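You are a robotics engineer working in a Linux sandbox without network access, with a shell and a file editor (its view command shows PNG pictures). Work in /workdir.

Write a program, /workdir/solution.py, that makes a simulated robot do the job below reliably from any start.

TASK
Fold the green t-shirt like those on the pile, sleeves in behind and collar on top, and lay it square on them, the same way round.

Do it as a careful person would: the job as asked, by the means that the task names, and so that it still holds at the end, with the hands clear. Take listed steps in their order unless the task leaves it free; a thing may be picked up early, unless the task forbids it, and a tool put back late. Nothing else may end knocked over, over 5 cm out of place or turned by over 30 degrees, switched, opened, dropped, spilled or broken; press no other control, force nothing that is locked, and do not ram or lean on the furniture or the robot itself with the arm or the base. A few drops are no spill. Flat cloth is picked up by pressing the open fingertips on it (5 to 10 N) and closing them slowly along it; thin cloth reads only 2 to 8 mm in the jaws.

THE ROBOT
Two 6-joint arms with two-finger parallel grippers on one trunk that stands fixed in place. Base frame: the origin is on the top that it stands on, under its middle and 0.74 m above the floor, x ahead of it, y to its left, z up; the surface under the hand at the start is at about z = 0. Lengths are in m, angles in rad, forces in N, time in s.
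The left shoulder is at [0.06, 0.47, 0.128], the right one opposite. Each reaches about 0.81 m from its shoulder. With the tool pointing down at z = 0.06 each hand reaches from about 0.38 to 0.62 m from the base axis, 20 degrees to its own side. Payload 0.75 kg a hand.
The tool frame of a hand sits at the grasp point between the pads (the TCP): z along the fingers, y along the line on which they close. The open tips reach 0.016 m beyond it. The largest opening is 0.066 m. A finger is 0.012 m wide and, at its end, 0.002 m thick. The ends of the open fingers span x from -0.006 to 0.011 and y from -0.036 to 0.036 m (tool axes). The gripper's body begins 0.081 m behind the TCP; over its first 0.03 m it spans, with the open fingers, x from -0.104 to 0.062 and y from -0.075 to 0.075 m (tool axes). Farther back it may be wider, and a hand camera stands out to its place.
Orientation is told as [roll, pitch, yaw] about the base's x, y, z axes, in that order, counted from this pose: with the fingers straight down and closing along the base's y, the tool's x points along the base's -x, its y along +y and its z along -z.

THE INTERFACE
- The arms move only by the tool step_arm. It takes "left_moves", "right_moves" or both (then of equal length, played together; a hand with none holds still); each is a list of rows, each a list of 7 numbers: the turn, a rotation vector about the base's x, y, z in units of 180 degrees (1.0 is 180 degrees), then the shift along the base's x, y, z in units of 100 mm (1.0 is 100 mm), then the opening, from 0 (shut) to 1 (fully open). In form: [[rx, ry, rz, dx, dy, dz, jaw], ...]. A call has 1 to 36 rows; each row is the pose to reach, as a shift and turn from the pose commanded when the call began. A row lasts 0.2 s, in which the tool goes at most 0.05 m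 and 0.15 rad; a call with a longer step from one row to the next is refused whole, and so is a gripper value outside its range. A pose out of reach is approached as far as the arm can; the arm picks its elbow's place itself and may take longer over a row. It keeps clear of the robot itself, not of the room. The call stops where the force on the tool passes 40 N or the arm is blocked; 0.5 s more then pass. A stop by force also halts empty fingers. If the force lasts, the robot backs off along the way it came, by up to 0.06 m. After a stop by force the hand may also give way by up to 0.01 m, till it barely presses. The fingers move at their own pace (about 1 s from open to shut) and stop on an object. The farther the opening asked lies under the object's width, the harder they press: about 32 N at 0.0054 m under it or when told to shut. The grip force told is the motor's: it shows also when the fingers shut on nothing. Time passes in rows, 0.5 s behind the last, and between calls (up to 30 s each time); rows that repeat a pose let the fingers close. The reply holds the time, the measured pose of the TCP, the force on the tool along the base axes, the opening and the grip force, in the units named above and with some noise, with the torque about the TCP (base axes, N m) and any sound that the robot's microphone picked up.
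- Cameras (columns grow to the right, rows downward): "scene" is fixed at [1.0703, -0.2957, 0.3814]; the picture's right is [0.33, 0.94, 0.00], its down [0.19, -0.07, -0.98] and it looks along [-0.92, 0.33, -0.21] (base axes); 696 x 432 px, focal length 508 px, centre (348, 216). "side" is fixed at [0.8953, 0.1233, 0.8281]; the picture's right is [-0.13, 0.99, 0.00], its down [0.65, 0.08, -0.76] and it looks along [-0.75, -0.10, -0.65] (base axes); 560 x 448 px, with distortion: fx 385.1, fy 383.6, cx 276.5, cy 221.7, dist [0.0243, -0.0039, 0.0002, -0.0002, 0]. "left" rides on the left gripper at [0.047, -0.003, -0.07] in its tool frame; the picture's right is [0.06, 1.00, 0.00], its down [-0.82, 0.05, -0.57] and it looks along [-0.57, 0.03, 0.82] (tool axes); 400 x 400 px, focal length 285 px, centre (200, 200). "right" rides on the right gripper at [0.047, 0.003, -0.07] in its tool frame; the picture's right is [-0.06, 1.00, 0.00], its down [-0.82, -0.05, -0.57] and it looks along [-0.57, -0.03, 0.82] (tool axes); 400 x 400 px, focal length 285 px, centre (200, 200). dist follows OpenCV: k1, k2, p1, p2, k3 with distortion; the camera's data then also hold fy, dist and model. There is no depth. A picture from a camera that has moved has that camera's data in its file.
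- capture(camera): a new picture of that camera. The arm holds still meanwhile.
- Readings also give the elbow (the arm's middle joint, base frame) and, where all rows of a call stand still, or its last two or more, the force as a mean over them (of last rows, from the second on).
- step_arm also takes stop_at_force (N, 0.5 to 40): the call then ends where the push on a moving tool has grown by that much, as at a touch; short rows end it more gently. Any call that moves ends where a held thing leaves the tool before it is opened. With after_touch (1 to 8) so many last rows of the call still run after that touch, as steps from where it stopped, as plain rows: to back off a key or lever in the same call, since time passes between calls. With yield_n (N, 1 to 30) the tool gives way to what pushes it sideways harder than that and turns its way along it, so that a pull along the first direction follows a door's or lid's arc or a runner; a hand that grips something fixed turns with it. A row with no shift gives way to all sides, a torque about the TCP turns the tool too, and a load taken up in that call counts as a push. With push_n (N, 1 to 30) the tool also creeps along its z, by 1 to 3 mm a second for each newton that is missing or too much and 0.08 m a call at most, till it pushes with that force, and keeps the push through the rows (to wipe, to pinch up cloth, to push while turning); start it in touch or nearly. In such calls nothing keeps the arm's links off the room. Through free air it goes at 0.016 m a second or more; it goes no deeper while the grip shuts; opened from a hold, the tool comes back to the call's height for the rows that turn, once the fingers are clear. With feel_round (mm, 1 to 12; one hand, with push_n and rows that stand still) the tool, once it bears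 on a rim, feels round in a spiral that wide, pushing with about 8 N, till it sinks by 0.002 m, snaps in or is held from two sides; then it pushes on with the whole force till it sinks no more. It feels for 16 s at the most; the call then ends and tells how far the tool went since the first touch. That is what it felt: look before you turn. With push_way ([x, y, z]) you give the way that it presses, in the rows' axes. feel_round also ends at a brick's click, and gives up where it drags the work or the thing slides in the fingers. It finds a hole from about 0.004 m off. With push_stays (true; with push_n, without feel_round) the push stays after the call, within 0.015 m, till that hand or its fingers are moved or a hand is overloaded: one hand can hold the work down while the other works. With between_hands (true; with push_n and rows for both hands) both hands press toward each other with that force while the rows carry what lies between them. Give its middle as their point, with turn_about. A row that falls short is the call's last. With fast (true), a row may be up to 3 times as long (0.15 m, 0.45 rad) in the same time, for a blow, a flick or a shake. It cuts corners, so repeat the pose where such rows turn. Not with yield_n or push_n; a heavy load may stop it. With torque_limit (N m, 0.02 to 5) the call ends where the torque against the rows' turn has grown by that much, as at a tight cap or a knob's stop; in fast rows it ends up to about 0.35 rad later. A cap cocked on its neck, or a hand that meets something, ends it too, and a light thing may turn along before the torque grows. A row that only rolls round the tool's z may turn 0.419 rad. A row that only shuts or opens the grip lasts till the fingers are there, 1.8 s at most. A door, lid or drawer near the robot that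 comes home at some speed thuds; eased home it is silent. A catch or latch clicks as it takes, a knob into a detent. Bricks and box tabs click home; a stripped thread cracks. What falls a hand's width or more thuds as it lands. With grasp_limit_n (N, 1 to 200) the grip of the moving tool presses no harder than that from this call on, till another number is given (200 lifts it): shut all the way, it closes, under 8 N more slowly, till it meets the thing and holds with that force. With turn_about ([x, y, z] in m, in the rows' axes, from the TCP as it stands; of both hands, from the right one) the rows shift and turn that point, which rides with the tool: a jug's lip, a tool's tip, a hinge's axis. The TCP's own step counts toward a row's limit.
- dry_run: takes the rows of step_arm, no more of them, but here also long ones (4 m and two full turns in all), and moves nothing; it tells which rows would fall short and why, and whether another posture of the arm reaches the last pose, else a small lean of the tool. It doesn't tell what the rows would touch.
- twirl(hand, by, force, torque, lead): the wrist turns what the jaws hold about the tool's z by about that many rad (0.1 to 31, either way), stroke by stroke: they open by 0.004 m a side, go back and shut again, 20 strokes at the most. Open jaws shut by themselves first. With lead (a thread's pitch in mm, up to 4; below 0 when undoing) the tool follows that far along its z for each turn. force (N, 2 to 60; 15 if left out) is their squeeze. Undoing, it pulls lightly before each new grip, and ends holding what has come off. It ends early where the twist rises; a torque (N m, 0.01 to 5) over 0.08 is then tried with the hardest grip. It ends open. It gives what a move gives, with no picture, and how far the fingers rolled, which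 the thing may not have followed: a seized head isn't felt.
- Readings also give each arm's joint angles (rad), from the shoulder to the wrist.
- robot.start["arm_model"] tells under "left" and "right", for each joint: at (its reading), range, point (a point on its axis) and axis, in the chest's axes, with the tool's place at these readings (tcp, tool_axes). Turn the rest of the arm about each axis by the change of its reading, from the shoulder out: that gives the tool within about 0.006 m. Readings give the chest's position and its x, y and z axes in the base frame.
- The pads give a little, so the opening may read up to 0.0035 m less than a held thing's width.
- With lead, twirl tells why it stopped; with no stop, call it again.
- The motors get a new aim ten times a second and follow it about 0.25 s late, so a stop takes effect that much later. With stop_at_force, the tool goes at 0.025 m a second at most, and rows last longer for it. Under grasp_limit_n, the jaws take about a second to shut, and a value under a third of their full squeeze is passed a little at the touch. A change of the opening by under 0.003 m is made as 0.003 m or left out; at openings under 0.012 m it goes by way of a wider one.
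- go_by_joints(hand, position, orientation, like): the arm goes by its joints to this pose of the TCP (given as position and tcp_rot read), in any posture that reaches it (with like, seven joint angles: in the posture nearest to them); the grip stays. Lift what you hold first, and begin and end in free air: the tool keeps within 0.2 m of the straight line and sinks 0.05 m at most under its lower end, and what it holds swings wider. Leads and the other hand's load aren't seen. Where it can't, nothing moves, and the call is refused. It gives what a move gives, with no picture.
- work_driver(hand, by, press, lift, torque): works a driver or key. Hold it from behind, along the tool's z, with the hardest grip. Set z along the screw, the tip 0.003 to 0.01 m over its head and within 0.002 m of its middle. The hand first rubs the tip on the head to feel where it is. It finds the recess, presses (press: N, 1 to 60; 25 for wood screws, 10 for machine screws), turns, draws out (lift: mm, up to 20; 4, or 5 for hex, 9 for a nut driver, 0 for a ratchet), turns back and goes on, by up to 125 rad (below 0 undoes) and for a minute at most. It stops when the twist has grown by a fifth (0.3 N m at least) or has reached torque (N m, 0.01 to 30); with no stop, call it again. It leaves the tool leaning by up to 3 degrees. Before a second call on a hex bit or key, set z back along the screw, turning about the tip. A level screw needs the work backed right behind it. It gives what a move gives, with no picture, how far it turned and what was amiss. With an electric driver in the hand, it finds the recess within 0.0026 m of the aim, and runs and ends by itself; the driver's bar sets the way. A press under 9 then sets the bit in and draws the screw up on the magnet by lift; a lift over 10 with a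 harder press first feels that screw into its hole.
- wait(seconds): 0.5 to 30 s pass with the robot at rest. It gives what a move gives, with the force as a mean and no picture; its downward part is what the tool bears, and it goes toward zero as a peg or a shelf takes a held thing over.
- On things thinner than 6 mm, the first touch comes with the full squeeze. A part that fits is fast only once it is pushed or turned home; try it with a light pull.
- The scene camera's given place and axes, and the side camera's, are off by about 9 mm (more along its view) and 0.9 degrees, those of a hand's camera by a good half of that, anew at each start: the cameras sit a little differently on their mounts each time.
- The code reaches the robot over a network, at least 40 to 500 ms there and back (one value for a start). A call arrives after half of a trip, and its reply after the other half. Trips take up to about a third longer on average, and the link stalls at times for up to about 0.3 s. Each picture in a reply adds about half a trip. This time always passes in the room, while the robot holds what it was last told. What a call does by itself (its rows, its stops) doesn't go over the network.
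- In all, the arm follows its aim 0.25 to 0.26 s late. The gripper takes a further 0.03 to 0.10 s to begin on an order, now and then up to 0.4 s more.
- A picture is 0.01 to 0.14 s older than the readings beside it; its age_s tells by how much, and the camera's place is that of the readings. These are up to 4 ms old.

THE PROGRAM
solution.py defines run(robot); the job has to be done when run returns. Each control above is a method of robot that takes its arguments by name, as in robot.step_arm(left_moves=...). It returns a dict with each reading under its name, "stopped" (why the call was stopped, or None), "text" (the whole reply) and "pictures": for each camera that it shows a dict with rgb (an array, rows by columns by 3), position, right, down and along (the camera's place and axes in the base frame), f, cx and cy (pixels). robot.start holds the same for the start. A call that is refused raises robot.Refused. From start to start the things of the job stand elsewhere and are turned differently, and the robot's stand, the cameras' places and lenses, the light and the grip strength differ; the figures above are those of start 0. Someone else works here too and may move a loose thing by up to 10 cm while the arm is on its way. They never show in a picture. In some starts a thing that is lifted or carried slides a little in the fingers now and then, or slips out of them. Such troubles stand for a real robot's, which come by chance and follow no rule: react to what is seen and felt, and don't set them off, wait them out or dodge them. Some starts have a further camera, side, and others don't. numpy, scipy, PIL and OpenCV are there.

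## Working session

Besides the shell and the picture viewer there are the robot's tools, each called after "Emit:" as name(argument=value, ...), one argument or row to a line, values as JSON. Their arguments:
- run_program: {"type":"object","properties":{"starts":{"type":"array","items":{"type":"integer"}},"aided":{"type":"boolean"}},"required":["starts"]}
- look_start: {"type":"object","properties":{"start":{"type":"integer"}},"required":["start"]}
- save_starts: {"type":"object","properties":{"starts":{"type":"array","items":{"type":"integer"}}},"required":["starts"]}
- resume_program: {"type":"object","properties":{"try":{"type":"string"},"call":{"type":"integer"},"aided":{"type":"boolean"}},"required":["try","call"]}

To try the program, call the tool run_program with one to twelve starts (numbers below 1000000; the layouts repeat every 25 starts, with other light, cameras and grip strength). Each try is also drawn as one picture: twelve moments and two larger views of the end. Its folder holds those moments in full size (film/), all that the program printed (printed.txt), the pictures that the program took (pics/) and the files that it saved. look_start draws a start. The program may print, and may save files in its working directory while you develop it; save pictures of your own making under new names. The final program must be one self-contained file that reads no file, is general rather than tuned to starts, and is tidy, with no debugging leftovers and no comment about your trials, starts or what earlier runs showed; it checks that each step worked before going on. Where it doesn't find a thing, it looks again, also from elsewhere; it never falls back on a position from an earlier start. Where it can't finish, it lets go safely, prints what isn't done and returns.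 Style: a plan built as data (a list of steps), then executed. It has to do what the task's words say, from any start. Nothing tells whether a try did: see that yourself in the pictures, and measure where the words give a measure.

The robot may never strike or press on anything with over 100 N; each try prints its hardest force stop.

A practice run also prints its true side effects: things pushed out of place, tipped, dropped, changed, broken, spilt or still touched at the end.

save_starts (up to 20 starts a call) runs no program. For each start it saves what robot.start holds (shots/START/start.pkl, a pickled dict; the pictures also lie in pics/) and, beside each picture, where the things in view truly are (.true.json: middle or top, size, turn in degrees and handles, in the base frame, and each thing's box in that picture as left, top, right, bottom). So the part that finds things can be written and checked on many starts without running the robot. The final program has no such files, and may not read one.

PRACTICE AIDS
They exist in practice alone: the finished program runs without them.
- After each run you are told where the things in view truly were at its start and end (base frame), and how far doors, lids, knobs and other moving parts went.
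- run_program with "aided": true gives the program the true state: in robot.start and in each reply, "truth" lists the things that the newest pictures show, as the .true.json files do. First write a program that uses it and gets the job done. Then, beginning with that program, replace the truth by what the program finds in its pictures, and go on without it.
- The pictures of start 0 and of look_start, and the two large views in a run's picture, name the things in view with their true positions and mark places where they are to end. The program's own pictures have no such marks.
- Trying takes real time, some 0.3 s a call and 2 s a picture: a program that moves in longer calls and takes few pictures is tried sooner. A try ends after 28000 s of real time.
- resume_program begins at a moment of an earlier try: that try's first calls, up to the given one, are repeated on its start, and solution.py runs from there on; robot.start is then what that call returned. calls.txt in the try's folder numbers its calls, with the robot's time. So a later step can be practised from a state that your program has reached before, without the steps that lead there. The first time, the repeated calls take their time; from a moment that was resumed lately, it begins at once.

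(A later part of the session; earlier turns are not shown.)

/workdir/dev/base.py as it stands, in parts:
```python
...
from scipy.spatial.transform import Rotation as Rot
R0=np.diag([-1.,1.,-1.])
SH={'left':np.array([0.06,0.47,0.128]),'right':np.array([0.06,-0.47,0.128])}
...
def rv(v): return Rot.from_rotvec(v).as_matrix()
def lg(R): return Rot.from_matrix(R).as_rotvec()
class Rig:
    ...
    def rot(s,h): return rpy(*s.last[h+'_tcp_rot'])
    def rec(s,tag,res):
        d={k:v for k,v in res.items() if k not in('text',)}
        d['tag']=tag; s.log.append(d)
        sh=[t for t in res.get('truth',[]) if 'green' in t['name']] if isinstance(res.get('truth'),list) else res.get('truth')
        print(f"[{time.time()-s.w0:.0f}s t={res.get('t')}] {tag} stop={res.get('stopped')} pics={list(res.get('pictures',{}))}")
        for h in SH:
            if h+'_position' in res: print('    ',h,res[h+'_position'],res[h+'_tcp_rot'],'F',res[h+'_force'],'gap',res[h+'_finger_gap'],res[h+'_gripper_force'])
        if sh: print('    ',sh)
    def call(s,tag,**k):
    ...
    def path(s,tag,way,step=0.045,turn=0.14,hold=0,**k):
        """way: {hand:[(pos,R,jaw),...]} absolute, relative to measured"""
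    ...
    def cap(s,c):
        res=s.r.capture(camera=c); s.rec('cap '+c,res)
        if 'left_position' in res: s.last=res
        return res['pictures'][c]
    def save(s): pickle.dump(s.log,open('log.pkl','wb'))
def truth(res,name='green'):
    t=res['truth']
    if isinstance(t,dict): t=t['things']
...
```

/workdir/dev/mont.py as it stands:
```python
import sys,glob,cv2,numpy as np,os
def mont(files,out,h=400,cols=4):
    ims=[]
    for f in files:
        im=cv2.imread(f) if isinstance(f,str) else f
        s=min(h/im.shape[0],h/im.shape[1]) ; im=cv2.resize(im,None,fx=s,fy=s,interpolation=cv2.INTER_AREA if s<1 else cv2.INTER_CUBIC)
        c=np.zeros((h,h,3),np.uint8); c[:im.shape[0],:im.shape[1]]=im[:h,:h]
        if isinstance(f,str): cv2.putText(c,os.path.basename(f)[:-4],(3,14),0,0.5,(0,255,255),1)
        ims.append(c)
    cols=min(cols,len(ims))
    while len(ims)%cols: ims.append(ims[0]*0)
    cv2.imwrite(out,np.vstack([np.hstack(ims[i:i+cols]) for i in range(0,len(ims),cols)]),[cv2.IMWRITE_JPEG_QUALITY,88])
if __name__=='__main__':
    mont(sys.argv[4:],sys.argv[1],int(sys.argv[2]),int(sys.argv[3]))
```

View /workdir/tmp/a.jpg

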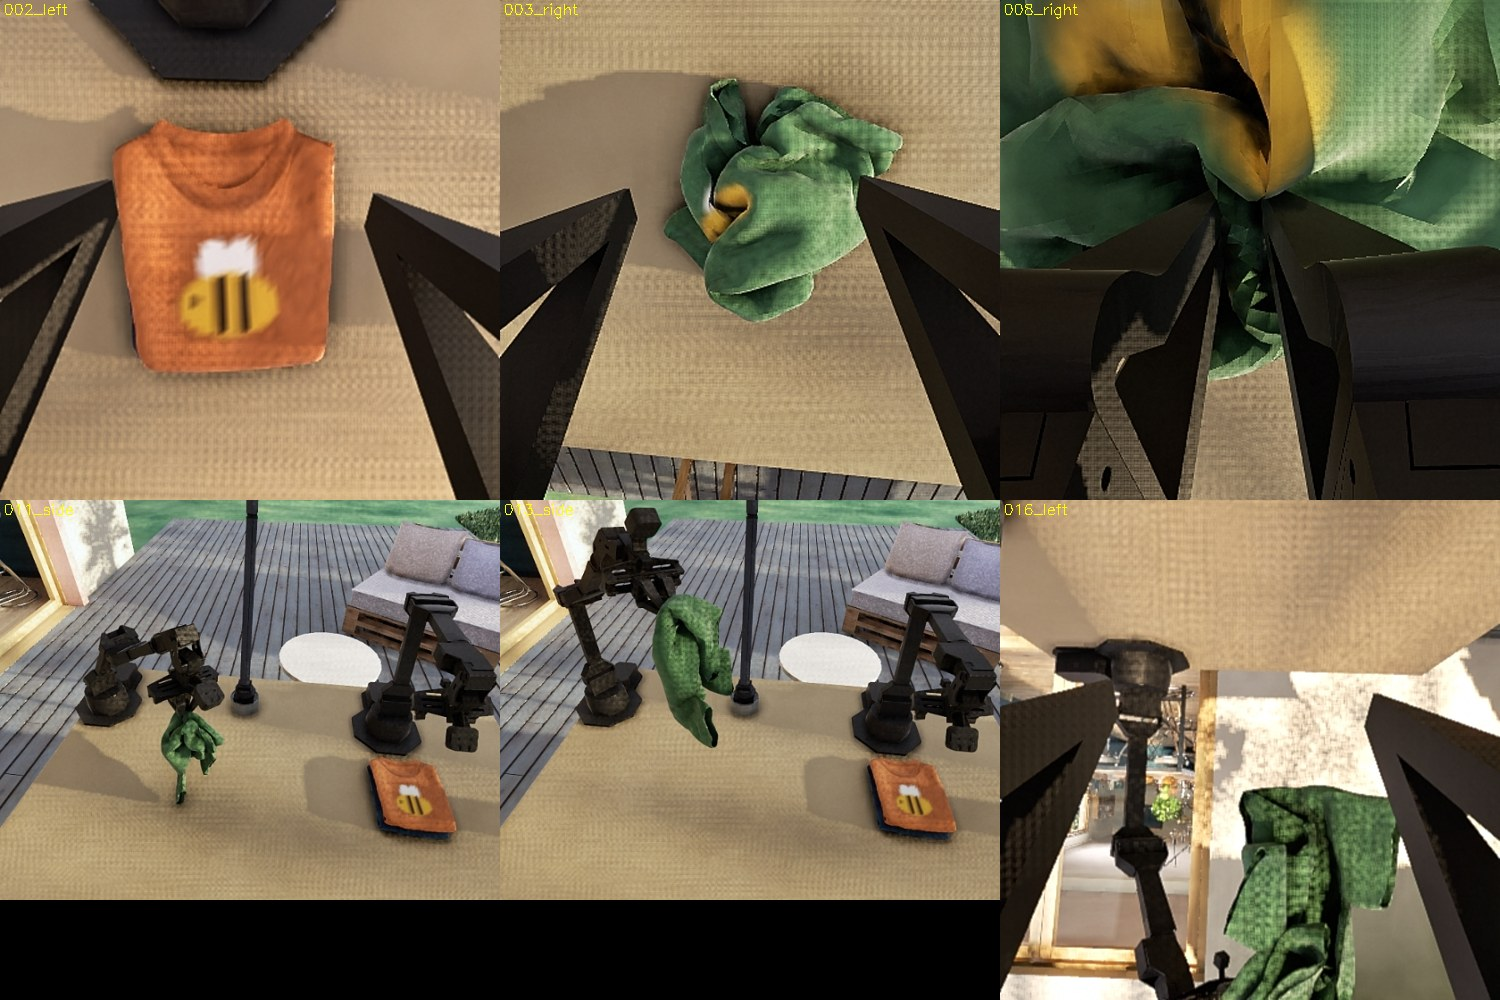

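```bash
cd /workdir; cat > dev/kin.py <<'E'
LIM=np.array([[-3.05,3.05],[-1.815,1.22],[0.035,3.1],[-3.05,3.05],[-1.83,2.199],[-3.05,3.05]])
CAM_P=np.array([0.047,0,-0.07]); CAM_A=math.radians(34.9)
def reach(h,p,R):
    """margin info: wrist distance and wrist pitch"""
    w=np.array(p)-0.2*R[:,2]-SH[h]; d=np.linalg.norm(w); r=math.hypot(w[0],w[1])
    if d>0.604: return d,9
    a=math.atan2(w[2],r); b=math.acos(np.clip((0.3**2+d*d-0.3058**2)/(2*0.3*d),-1,1))
    e=a-b; u=np.array([w[0]/r*math.cos(e),w[1]/r*math.cos(e),math.sin(e)])
    return d,math.acos(np.clip(u@R[:,2],-1,1))
def az(h,p): return math.atan2(p[1]-SH[h][1],p[0]-SH[h][0])
def tool(h,p,tilt,roll):
    """tilt outward along radial, roll about own axis (0: camera on the robot side)"""
    return rv([0,0,az(h,p)])@rv([0,-tilt,0])@rv([0,0,roll])@R0
def campose(c,target,updir):
    """tool pose for camera at c looking at target; picture-down towards updir"""
    al=np.array(target,float)-c; al/=np.linalg.norm(al)
    dn=np.array(updir,float); dn-=al*(al@dn); dn/=np.linalg.norm(dn)
    s,k=math.sin(CAM_A),math.cos(CAM_A)
    z=k*al-s*dn; x=-s*al-k*dn; R=np.c_[x,np.cross(z,x),z]
    return np.array(c)-R@CAM_P,R
E
cat > dev/e2.py <<'E'
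def run(robot):
    g=Rig(robot); rng=np.random.default_rng(1)
    try:
        for i in range(22):
            way={}
            for h,sg in (('left',1),('right',-1)):
                while True:
                    c=np.array([rng.uniform(.2,.55),sg*rng.uniform(.16,.5),rng.uniform(.25,.6)])
                    t=np.array([rng.uniform(.2,.45),sg*rng.uniform(-.1,.35),0])
                    a=az(h,c)+rng.uniform(-2.0,2.0)
                    p,R=campose(c,t,[math.cos(a),math.sin(a),0])
                    d,wp=reach(h,p,R)
                    if 0.3<d<0.58 and 0.4<wp<2.05 and p[2]>0.2 and sg*p[1]>0.14 and sg*(p-0.15*R[:,2])[1]>0.14 and R[2,2]<-0.5 and np.linalg.norm(lg(R@g.rot(h).T))<1.8 and np.linalg.norm((p-SH[h])[:2])>0.25: break
                way[h]=[(p,R,1)]
            g.path('look',way,hold=1)
            g.cap('left'); g.cap('right')
    finally: g.save()
E
sed -i "s/if sh: print('    ',sh)/if sh: print('     shirt',sh[0]['own_corners'],'neck',sh[0]['neck'],'open',sh[0]['lies_open'],'top',sh[0]['top_z'])/" dev/base.py
python3 - <<'E'
import re
s=open('/workdir/dev/base.py').read()
s=s.replace("    def save(s): pickle.dump(s.log,open('log.pkl','wb'))","    def save(s):\n        pickle.dump(s.log,open('log.pkl','wb'))\n        for i in range(60): print('.'*30)")
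open('/workdir/dev/base.py','w').write(s)
E
cat dev/base.py dev/kin.py dev/e2.py > solution.py
```

```text
(no output)
```

Emit:
run_program(
  starts=[0,2,5,7],
  aided=true,
)

```text
start 0: the program ran to its end; ended at 73 s after 66 calls; force stops 0; side effects: none; picture: runs/004_start0/film.png
truly, at the start (base frame, m): green t-shirt middle [0.274, -0.116, 0.029], its own corners (two of the hem, then the upper outer ends) [[0.322, -0.105, 0.001], [0.274, -0.103, 0.001], [0.22, -0.038, 0.002], [0.294, -0.217, 0.005]], the middle of its top edge [0.223, -0.139, 0.002], 22% lying open; folded t-shirt middle [0.307, 0.483, 0.031], turned 91.0 degrees; folded t-shirt middle [0.309, 0.48, 0.01], turned 89.0 degrees
truly, at the end (base frame, m): green t-shirt middle [0.274, -0.116, 0.029], its own corners (two of the hem, then the upper outer ends) [[0.322, -0.105, 0.001], [0.274, -0.103, 0.001], [0.22, -0.038, 0.002], [0.294, -0.217, 0.005]], the middle of its top edge [0.223, -0.139, 0.002], 22% lying open; folded t-shirt middle [0.307, 0.483, 0.031], turned 91.0 degrees; folded t-shirt middle [0.309, 0.48, 0.01], turned 89.0 degrees
.2607, -0.2271, 0.3294] [-0.269, 0.398, 2.466] F [0.0, -2.8, -2.0] gap 0.066 0.1
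     shirt [[0.322, -0.105, 0.001], [0.274, -0.103, 0.001], [0.22, -0.038, 0.002], [0.294, -0.217, 0.005]] neck [0.223, -0.139, 0.002] open 0.22 top 0.091
[78s t=None] cap left stop=None pics=['left']
     shirt [[0.322, -0.105, 0.001], [0.274, -0.103, 0.001], [0.22, -0.038, 0.002], [0.294, -0.217, 0.005]] neck [0.223, -0.139, 0.002] open 0.22 top 0.091
[78s t=None] cap right stop=None pics=['right']
     shirt [[0.322, -0.105, 0.001], [0.274, -0.103, 0.001], [0.22, -0.038, 0.002], [0.294, -0.217, 0.005]] neck [0.223, -0.139, 0.002] open 0.22 top 0.091
..............................
..............................
..............................
..............................
..............................
..............................
..............................
..............................
..............................
..............................
..............................
..............................
..............................
..............................
..............................
..............................
..............................
..............................
..............................
..............................
..............................
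..............................
..............................
..............................
..............................
..............................
..............................
..............................
..............................
..............................
..............................
..............................
..............................
..............................
..............................
..............................
..............................
..............................
..............................
..............................
..............................
..............................
..............................
..............................
..............................
..............................
..............................
..............................
..............................
..............................
..............................
..............................
..............................
..............................
..............................
..............................
..............................
..............................
..............................
..............................

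start 2: the program ran to its end; ended at 63 s after 66 calls; force stops 0; side effects: none; picture: runs/004_start2/film.png
truly, at the start (base frame, m): green t-shirt middle [0.357, 0.249, 0.029], its own corners (two of the hem, then the upper outer ends) [[0.307, 0.249, 0.001], [0.354, 0.237, 0.001], [0.391, 0.161, 0.002], [0.36, 0.352, 0.005]], the middle of its top edge [0.412, 0.26, 0.002], 21% lying open; folded t-shirt middle [0.293, -0.383, 0.031], turned -89.0 degrees; folded t-shirt middle [0.291, -0.38, 0.01], turned -91.0 degrees
truly, at the end (base frame, m): green t-shirt middle [0.357, 0.249, 0.029], its own corners (two of the hem, then the upper outer ends) [[0.307, 0.249, 0.001], [0.354, 0.237, 0.001], [0.391, 0.161, 0.002], [0.36, 0.352, 0.005]], the middle of its top edge [0.412, 0.26, 0.002], 21% lying open; folded t-shirt middle [0.293, -0.383, 0.031], turned -89.0 degrees; folded t-shirt middle [0.291, -0.38, 0.01], turned -91.0 degrees
66 0.1
     right [0.2612, -0.2294, 0.3297] [-0.255, 0.398, 2.469] F [-1.3, -1.6, -2.4] gap 0.066 0.0
     shirt [[0.307, 0.249, 0.001], [0.354, 0.237, 0.001], [0.391, 0.161, 0.002], [0.36, 0.352, 0.005]] neck [0.412, 0.26, 0.002] open 0.21 top 0.09
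[70s t=None] cap left stop=None pics=['left']
     shirt [[0.307, 0.249, 0.001], [0.354, 0.237, 0.001], [0.391, 0.161, 0.002], [0.36, 0.352, 0.005]] neck [0.412, 0.26, 0.002] open 0.21 top 0.09
[70s t=None] cap right stop=None pics=['right']
     shirt [[0.307, 0.249, 0.001], [0.354, 0.237, 0.001], [0.391, 0.161, 0.002], [0.36, 0.352, 0.005]] neck [0.412, 0.26, 0.002] open 0.21 top 0.09
..............................
..............................
..............................
..............................
..............................
..............................
..............................
..............................
..............................
..............................
..............................
..............................
..............................
..............................
..............................
..............................
..............................
..............................
..............................
..............................
..............................
..............................
..............................
..............................
..............................
..............................
..............................
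..............................
..............................
..............................
..............................
..............................
..............................
..............................
..............................
..............................
..............................
..............................
..............................
..............................
..............................
..............................
..............................
..............................
..............................
..............................
..............................
..............................
..............................
..............................
..............................
..............................
..............................
..............................
..............................
..............................
..............................
..............................
..............................
..............................

start 5: the program ran to its end; ended at 80 s after 66 calls; force stops 0; side effects: none; picture: runs/004_start5/film.png
truly, at the start (base frame, m): green t-shirt middle [0.42, -0.117, 0.029], its own corners (two of the hem, then the upper outer ends) [[0.47, -0.114, 0.001], [0.423, -0.104, 0.001], [0.381, -0.03, 0.002], [0.423, -0.22, 0.005]], the middle of its top edge [0.366, -0.13, 0.002], 22% lying open; folded t-shirt middle [0.407, 0.483, 0.031], turned 91.0 degrees; folded t-shirt middle [0.409, 0.48, 0.01], turned 89.0 degrees
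truly, at the end (base frame, m): green t-shirt middle [0.42, -0.117, 0.029], its own corners (two of the hem, then the upper outer ends) [[0.47, -0.114, 0.001], [0.423, -0.104, 0.001], [0.381, -0.03, 0.002], [0.423, -0.22, 0.005]], the middle of its top edge [0.366, -0.13, 0.002], 22% lying open; folded t-shirt middle [0.407, 0.483, 0.031], turned 91.0 degrees; folded t-shirt middle [0.409, 0.48, 0.01], turned 89.0 degrees
  right [0.2616, -0.23, 0.3281] [-0.262, 0.396, 2.471] F [-0.7, -4.3, -2.7] gap 0.066 0.0
     shirt [[0.47, -0.114, 0.001], [0.423, -0.104, 0.001], [0.381, -0.03, 0.002], [0.423, -0.22, 0.005]] neck [0.366, -0.13, 0.002] open 0.22 top 0.091
[80s t=None] cap left stop=None pics=['left']
     shirt [[0.47, -0.114, 0.001], [0.423, -0.104, 0.001], [0.381, -0.03, 0.002], [0.423, -0.22, 0.005]] neck [0.366, -0.13, 0.002] open 0.22 top 0.091
[81s t=None] cap right stop=None pics=['right']
     shirt [[0.47, -0.114, 0.001], [0.423, -0.104, 0.001], [0.381, -0.03, 0.002], [0.423, -0.22, 0.005]] neck [0.366, -0.13, 0.002] open 0.22 top 0.091
..............................
..............................
..............................
..............................
..............................
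..............................
..............................
..............................
..............................
..............................
..............................
..............................
..............................
..............................
..............................
..............................
..............................
..............................
..............................
..............................
..............................
..............................
..............................
..............................
..............................
..............................
..............................
..............................
..............................
..............................
..............................
..............................
..............................
..............................
..............................
..............................
..............................
..............................
..............................
..............................
..............................
..............................
..............................
..............................
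..............................
..............................
..............................
..............................
..............................
..............................
..............................
..............................
..............................
..............................
..............................
..............................
..............................
..............................
..............................
..............................

start 7: the program ran to its end; ended at 66 s after 66 calls; force stops 0; side effects: none; picture: runs/004_start7/film.png
truly, at the start (base frame, m): green t-shirt middle [0.401, 0.183, 0.029], its own corners (two of the hem, then the upper outer ends) [[0.352, 0.193, 0.001], [0.395, 0.171, 0.001], [0.416, 0.089, 0.002], [0.426, 0.283, 0.005]], the middle of its top edge [0.457, 0.182, 0.002], 22% lying open; folded t-shirt middle [0.343, -0.433, 0.031], turned -89.0 degrees; folded t-shirt middle [0.341, -0.43, 0.01], turned -91.0 degrees
truly, at the end (base frame, m): green t-shirt middle [0.401, 0.183, 0.029], its own corners (two of the hem, then the upper outer ends) [[0.352, 0.193, 0.001], [0.395, 0.171, 0.001], [0.416, 0.089, 0.002], [0.426, 0.283, 0.005]], the middle of its top edge [0.457, 0.182, 0.002], 22% lying open; folded t-shirt middle [0.343, -0.433, 0.031], turned -89.0 degrees; folded t-shirt middle [0.341, -0.43, 0.01], turned -91.0 degrees
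   right [0.2633, -0.2287, 0.3317] [-0.267, 0.391, 2.466] F [0.0, -2.3, -2.5] gap 0.0659 0.1
     shirt [[0.352, 0.193, 0.001], [0.395, 0.171, 0.001], [0.416, 0.089, 0.002], [0.426, 0.283, 0.005]] neck [0.457, 0.182, 0.002] open 0.22 top 0.091
[73s t=None] cap left stop=None pics=['left']
     shirt [[0.352, 0.193, 0.001], [0.395, 0.171, 0.001], [0.416, 0.089, 0.002], [0.426, 0.283, 0.005]] neck [0.457, 0.182, 0.002] open 0.22 top 0.091
[73s t=None] cap right stop=None pics=['right']
     shirt [[0.352, 0.193, 0.001], [0.395, 0.171, 0.001], [0.416, 0.089, 0.002], [0.426, 0.283, 0.005]] neck [0.457, 0.182, 0.002] open 0.22 top 0.091
..............................
..............................
..............................
..............................
..............................
..............................
..............................
..............................
..............................
..............................
..............................
..............................
..............................
..............................
..............................
..............................
..............................
..............................
..............................
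..............................
..............................
..............................
..............................
..............................
..............................
..............................
..............................
..............................
..............................
..............................
..............................
..............................
..............................
..............................
..............................
..............................
..............................
..............................
..............................
..............................
..............................
..............................
..............................
..............................
..............................
..............................
..............................
..............................
..............................
..............................
..............................
..............................
..............................
..............................
..............................
..............................
..............................
..............................
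..............................
..............................
```

```bash
cd /workdir; for r in runs/*; do echo $r; grep '^\[' $r/printed.txt | tail -1 | cut -c1-100; stat -c %y $r/printed.txt; done
```

```text
runs/003_start0
[85s t=None] cap left stop=None pics=['left']
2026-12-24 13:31:48.992794634 +0000
runs/004_start0
[78s t=None] cap right stop=None pics=['right']
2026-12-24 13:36:39.164806873 +0000
runs/004_start2
[70s t=None] cap right stop=None pics=['right']
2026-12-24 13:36:30.220806496 +0000
runs/004_start5
[81s t=None] cap right stop=None pics=['right']
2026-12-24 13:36:41.784806983 +0000
runs/004_start7
[73s t=None] cap right stop=None pics=['right']
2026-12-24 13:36:33.308806626 +0000
```

```bash
cd /workdir; python3 - <<'E'
s=open('dev/base.py').read()
s=s.replace("\n        for i in range(60): print('.'*30)","")
s=s.replace("R0=np.diag","_LOG=open('log.txt','w') if __name__!='dev' else None\ndef print(*a):\n    if _LOG: _LOG.write(' '.join(str(x) for x in a)+'\\n'); _LOG.flush()\nR0=np.diag",1)
open('dev/base.py','w').write(s)
E
python3 dev/mont.py tmp/a.jpg 300 6 $(ls runs/004_start0/pics/0[0-3]*_{left,right}.png | sort | head -24)
```

```text
(no output)
```

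View /workdir/tmp/a.jpg

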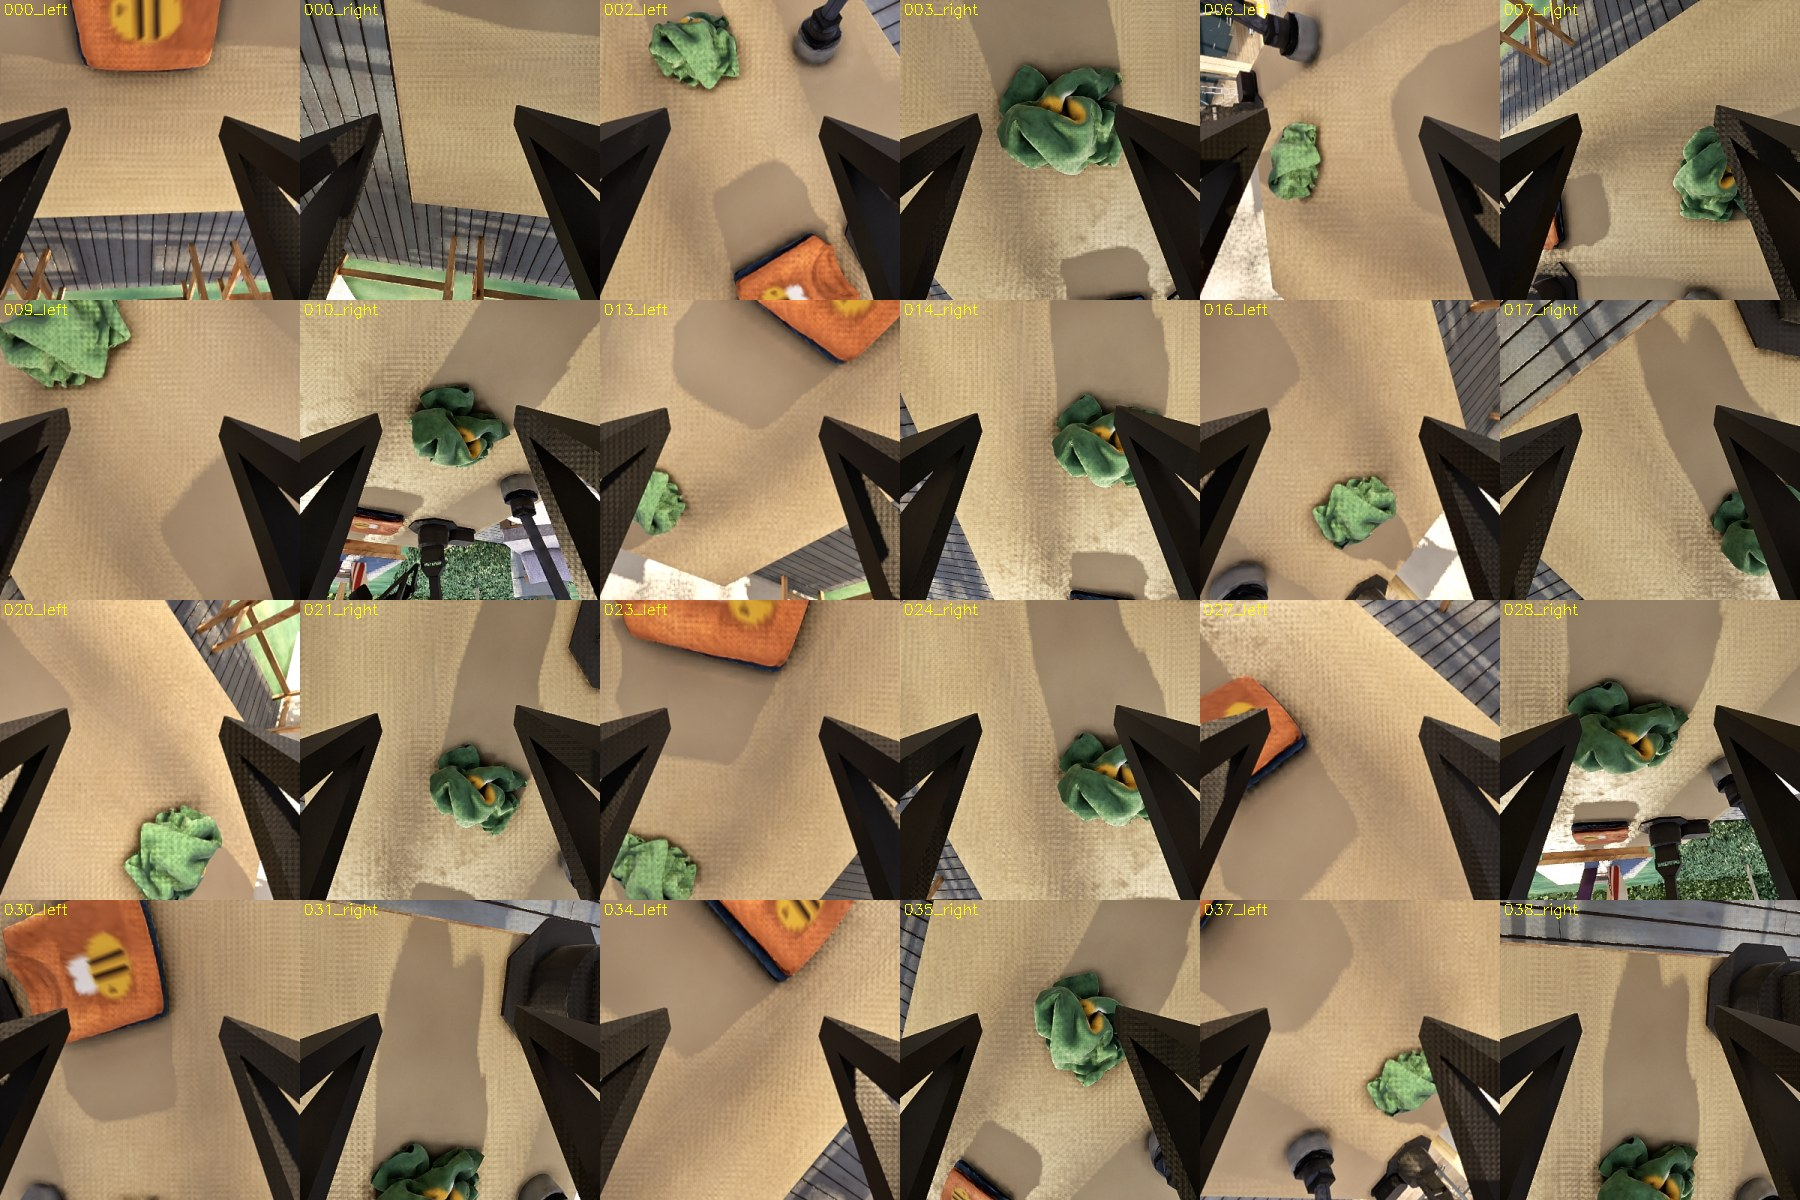

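```bash
cd /workdir; cat > dev/cal1.py <<'E'
import pickle,sys,numpy as np
np.set_printoptions(precision=3,suppress=True,linewidth=200)
def proj(p,X):
    d=np.array(X)-p['position']; z=d@p['along']
    return np.stack([p['cx']+p['f']*(d@p['right'])/z,p['cy']+p['f']*(d@p['down'])/z],-1)
for st in sys.argv[1:]:
  L=pickle.load(open(f'runs/004_start{st}/log.pkl','rb'))
  for h in ('left','right'):
    for e in L:
        if e['tag']=='look': last=e
        if e['tag']=='cap '+h:
            p=e['pictures'][h]; out=''
            for t in e['truth']:
                if 'box' not in t: continue
                b=np.array(t['box'])
                if 'green' in t['name']:
                    if b.min()<=0 or b.max()>=399: continue
                    c=proj(p,np.array(t['centre'])+[0,0,0.0]); out+=f" G {((b[:2]+b[2:])/2-c).round(0)} d={np.linalg.norm(p['position']-t['centre']):.2f}"
                elif t['centre'][2]>0.02:
                    a=np.radians(t['yaw']); R=np.array([[np.cos(a),-np.sin(a),0],[np.sin(a),np.cos(a),0],[0,0,1]])
                    X=np.array([[i,j,k] for i in(-.5,.5) for j in(-.5,.5) for k in(-.5,.5)])*t['size']@R.T+t['centre']
                    u=proj(p,X); q=np.r_[u.min(0),u.max(0)]; r=b-q; r[(b<=0)|(b>=399)]=np.nan
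                    out+=f' P {r.round(0)}'
            if out: print(st,h,np.array(last[h+'_joint angles']).round(1),out)
E
python3 dev/cal1.py 0 5
```

```text
(no output)
```

```bash
cd /workdir; python3 -c "
import pickle
L=pickle.load(open('runs/004_start0/log.pkl','rb'))
print(L[1]['truth']); print(L[1]['pictures']['left'].keys())"; ls runs/004_start0/pics | head -20; cat runs/004_start0/pics/002_left.json
```

```text
[{'name': 'green t-shirt', 'centre': [0.274, -0.116, 0.029], 'corners': [[0.207, -0.012, 0.007], [0.172, -0.169, 0.018], [0.304, -0.222, 0.01], [0.37, -0.098, 0.011]], 'top_z': 0.091, 'own_corners': [[0.322, -0.105, 0.001], [0.274, -0.103, 0.001], [0.22, -0.038, 0.002], [0.294, -0.217, 0.005]], 'lies_open': 0.22, 'neck': [0.223, -0.139, 0.002]}]
dict_keys(['position', 'right', 'down', 'along', 'f', 'cx', 'cy', 'age_s', 'rgb'])
000_left.json
000_left.png
000_right.json
000_right.png
000_scene.json
000_scene.png
000_side.json
000_side.png
002_left.json
002_left.png
003_right.json
003_right.png
006_left.json
006_left.png
007_right.json
007_right.png
009_left.json
009_left.png
010_right.json
010_right.png
{"position": [0.2815, 0.2446, 0.5114], "right": [-0.9143, 0.4029, -0.0402], "down": [0.4024, 0.8932, -0.2003], "along": [-0.0449, -0.1993, -0.9789], "f": 285.3, "cx": 200.0, "cy": 200.0, "age_s": 0.093}
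```

```bash
cd /workdir; cat > dev/cal1.py <<'E'
import pickle,sys,numpy as np,cv2
sys.path.insert(0,'dev'); from mont import mont
np.set_printoptions(precision=3,suppress=True,linewidth=200)
def proj(p,X):
    d=np.array(X)-p['position']; z=d@p['along']
    return np.stack([p['cx']+p['f']*(d@p['right'])/z,p['cy']+p['f']*(d@p['down'])/z],-1)
import json
ims=[]
for st in sys.argv[1:]:
  L=pickle.load(open(f'runs/004_start{st}/log.pkl','rb'))
  T=json.load(open(f'shots/{st}/pics/000_scene.true.json'))['things']
  for h in ('left','right'):
    k=0
    for e in L:
        if e['tag']=='cap '+h and k<6:
            p=e['pictures'][h]; im=p['rgb'][...,::-1].copy(); k+=1
            for t in T:
                if 'green' in t['name']: X=np.array(t['corners'])
                elif t['centre'][2]>0.02:
                    a=np.radians(t['yaw']); R=np.array([[np.cos(a),-np.sin(a),0],[np.sin(a),np.cos(a),0],[0,0,1]])
                    X=np.array([[-.5,-.5,.5],[.5,-.5,.5],[.5,.5,.5],[-.5,.5,.5]])*t['size']@R.T+t['centre']
                else: continue
                if ((X-p['position'])@p['along']).min()>0.05: cv2.polylines(im,[proj(p,X).astype(np.int32)],True,(255,0,255),1)
            a=np.linspace(0,6.28,20); X=np.c_[0.04*np.cos(a),0.04*np.sin(a),a*0]
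            if ((X-p['position'])@p['along']).min()>0.05: cv2.polylines(im,[proj(p,X).astype(np.int32)],True,(255,255,0),1)
            ims.append(im)
mont(ims,'tmp/a.jpg',300,6)
E
python3 dev/cal1.py 0 5
```

```text
(no output)
```

View /workdir/tmp/a.jpg

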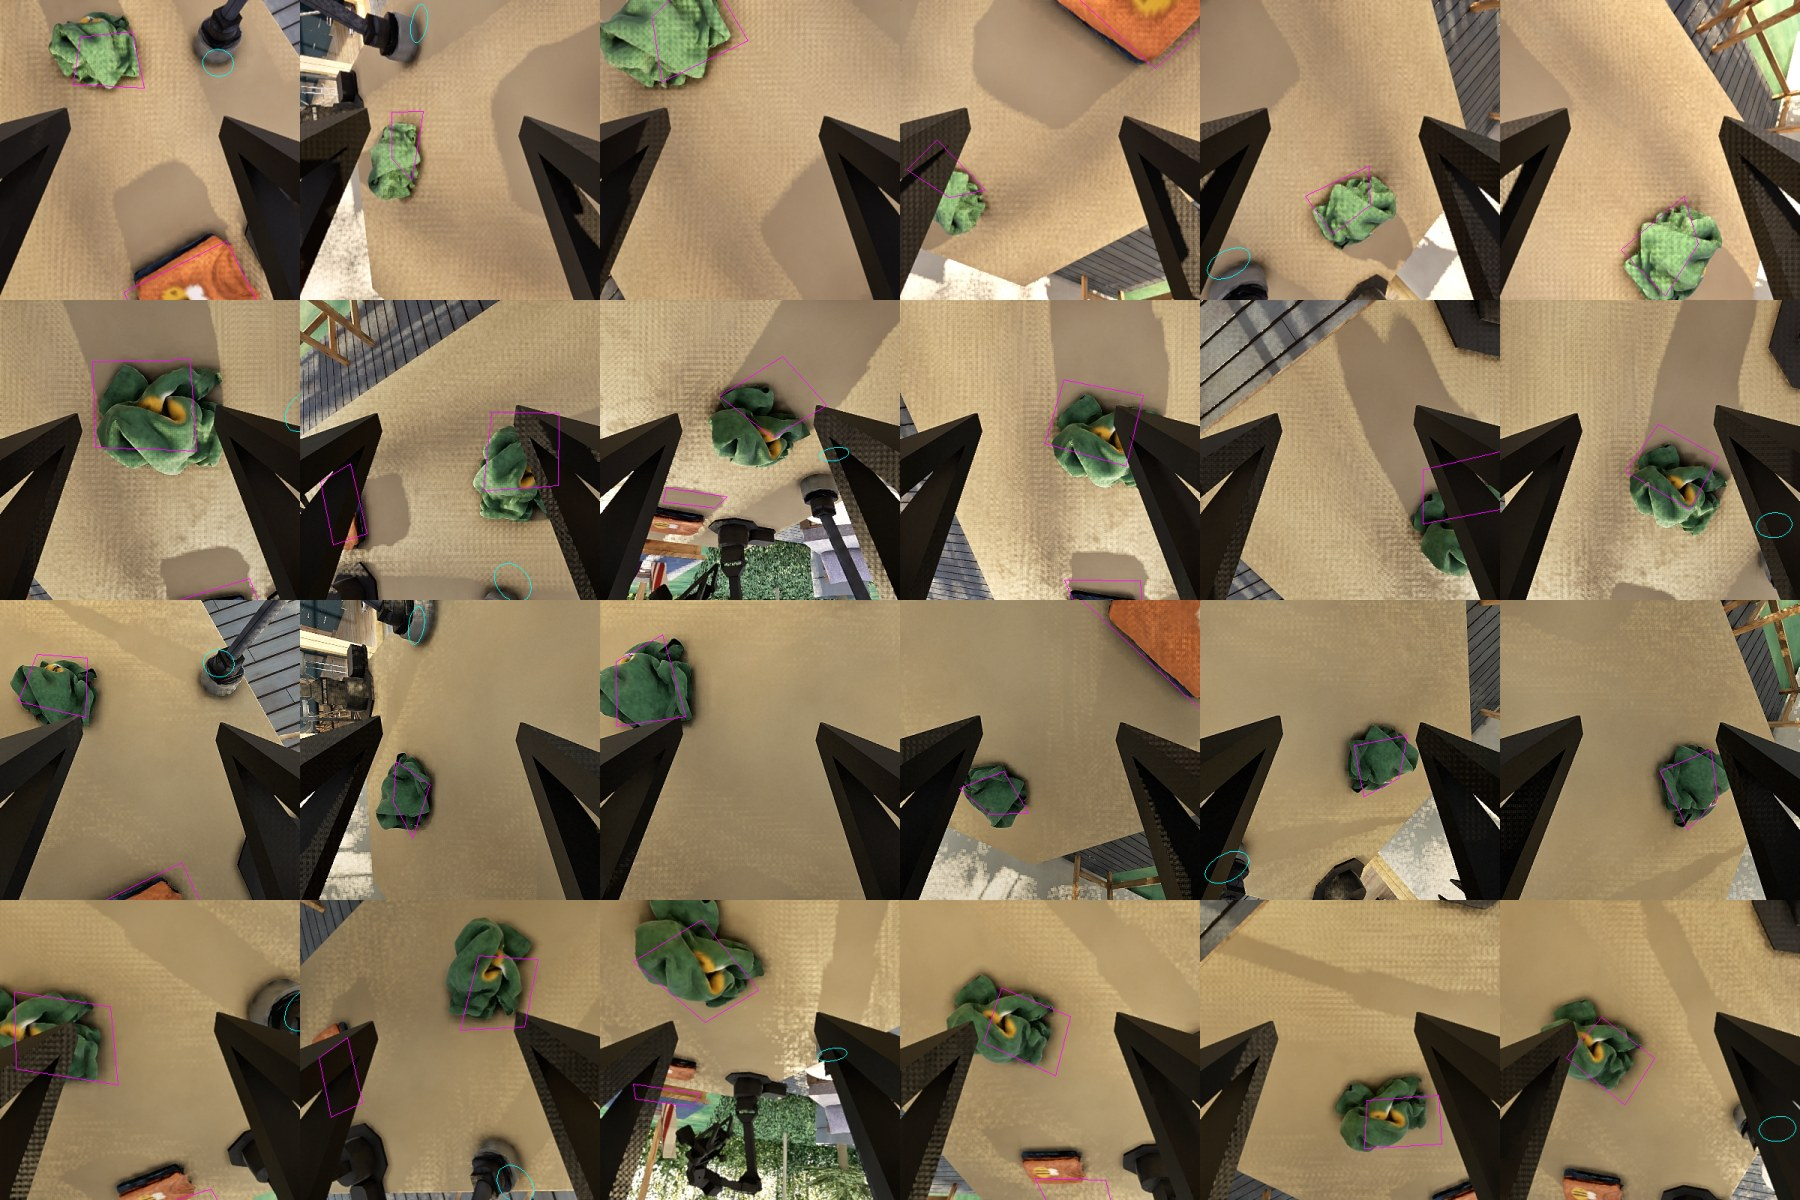

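```bash
cd /workdir; cat > dev/cal2.py <<'E'
import pickle,sys,numpy as np,cv2,json,itertools
from scipy.spatial.transform import Rotation as Rot
from scipy.optimize import least_squares
np.set_printoptions(precision=3,suppress=True,linewidth=200)
def proj(p,X):
    d=np.array(X)-p['position']; z=d@p['along']
    return np.stack([p['cx']+p['f']*(d@p['right'])/z,p['cy']+p['f']*(d@p['down'])/z],-1),z
FM=np.full((400,400),255,np.uint8)
cv2.fillPoly(FM,[np.array([[0,160],[115,130],[120,175],[55,400],[0,400]]),np.array([[400,160],[275,125],[272,175],[350,400],[400,400]])],0)
def feats(p):
    r=0.0012; xs=np.arange(-0.15,0.8,r); ys=np.arange(-0.75,0.8,r)
    X=np.stack([*np.meshgrid(xs,ys),np.full((len(ys),len(xs)),0.03)],-1)
    u,z=proj(p,X); u[z<0.05]=-99; u=u.astype(np.float32)
    g=cv2.cvtColor(p['rgb'],cv2.COLOR_RGB2GRAY); g=(255*(g/255.)**0.7).astype(np.uint8)
    o=cv2.remap(g,u[...,0],u[...,1],cv2.INTER_CUBIC,borderMode=cv2.BORDER_REPLICATE); m=cv2.remap(FM,u[...,0],u[...,1],cv2.INTER_NEAREST)
    m[np.linalg.norm(X-p['position'],axis=-1)>0.85]=0
    m=cv2.erode(m,np.ones((9,9)))
    o=cv2.GaussianBlur(o,(0,0),1.2)
    s=cv2.SIFT_create(contrastThreshold=0.02); k=s.detect(o,m)
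    k=list({(round(a.pt[0]),round(a.pt[1])):a for a in k if a.size>4}.values())
    for a in k: a.angle=0
    k,d=s.compute(o,k)
    if not k: return np.zeros((0,2)),np.zeros((0,2)),np.zeros((0,128))
    xy=np.array([a.pt for a in k])*r+[xs[0],ys[0]]
    d=np.sqrt(d/d.sum(1,keepdims=True))
    return xy,proj(p,np.c_[xy,np.full(len(xy),.03)])[0],d
for st in sys.argv[1:]:
    L=pickle.load(open(f'runs/004_start{st}/log.pkl','rb')); V=[]
    for e in L:
        if e['tag']=='look': last=e
        else:
            h=e['tag'][4:]; p=e['pictures'][h]; V.append(dict(h=h,p=p,q=np.delete(last[h+'_joint angles'],2),tcp=np.array(last[h+'_position']),rpy=last[h+'_tcp_rot'],F=feats(p)))
    M=[]
    for i,j in itertools.combinations(range(len(V)),2):
        (a,ua,da),(b,ub,db)=V[i]['F'],V[j]['F']
        if min(len(a),len(b))<5: continue
        D=np.sqrt(np.maximum(0,2-2*da@db.T)); D[np.linalg.norm(a[:,None]-b[None],axis=-1)>0.15]=2
        o=np.argsort(D,1); r=np.arange(len(a)); ok=(D[r,o[:,0]]<0.75*D[r,o[:,1]])&(D[r,o[:,0]]<0.42)&(D.argmin(0)[o[:,0]]==r)
        ia=r[ok]; ib=o[ok,0]
        if len(ia)<6: continue
        H,inl=cv2.estimateAffine2D(a[ia]*1000,b[ib]*1000,ransacReprojThreshold=9)
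        if H is None or inl.sum()<6: continue
        inl=inl[:,0]>0
        M+=[(i,j,*ua[x],*ub[y]) for x,y in zip(ia[inl],ib[inl])]
    M=np.array(M); print(st,len(M),np.bincount(M[:,:2].astype(int).ravel()))
    for v in V: del v['F']
    pickle.dump((V,M),open(f'tmp/cal{st}.pkl','wb'))
E
time python3 dev/cal2.py 0 2 5 7
```

```text
0 3361 [213 254  93 103 212  96  49 224 283  31 294 301  66 230   0 104   0  97  19 172 184 137 261 239  44 113  34  34 191 213 286 223 328 114 206 198  67 110   7   0 196 111 357 228]
2 4084 [263 239  90 140 143  66 188 261 427 202 224 427 170 333 145  71  40 107 151 127 195 165 256 252 168 199 251 103  50 160  59 203 242  57 249 330 159 174 170 110 152 171 374 105]
5 3449 [ 99  83 114 167  74 201 147 354 235 157 162 245 141 240  61 190  74  62  69 186 113 169 165 213 111   0 173 153 164 192 210 251 223  60 198 267   6 298  12 119 146 192 198 204]
7 4924 [281 231 143 186 162  41 252 275 575 245 347 381 188 327 156   7  67 123 167 173 331 168 461 233 186 175 310  80 155 237 149 269 406  33 305 274 188 184 189 101 320 231 475  61]
real	0m47.899s
user	1m2.840s
sys	0m2.469s
```

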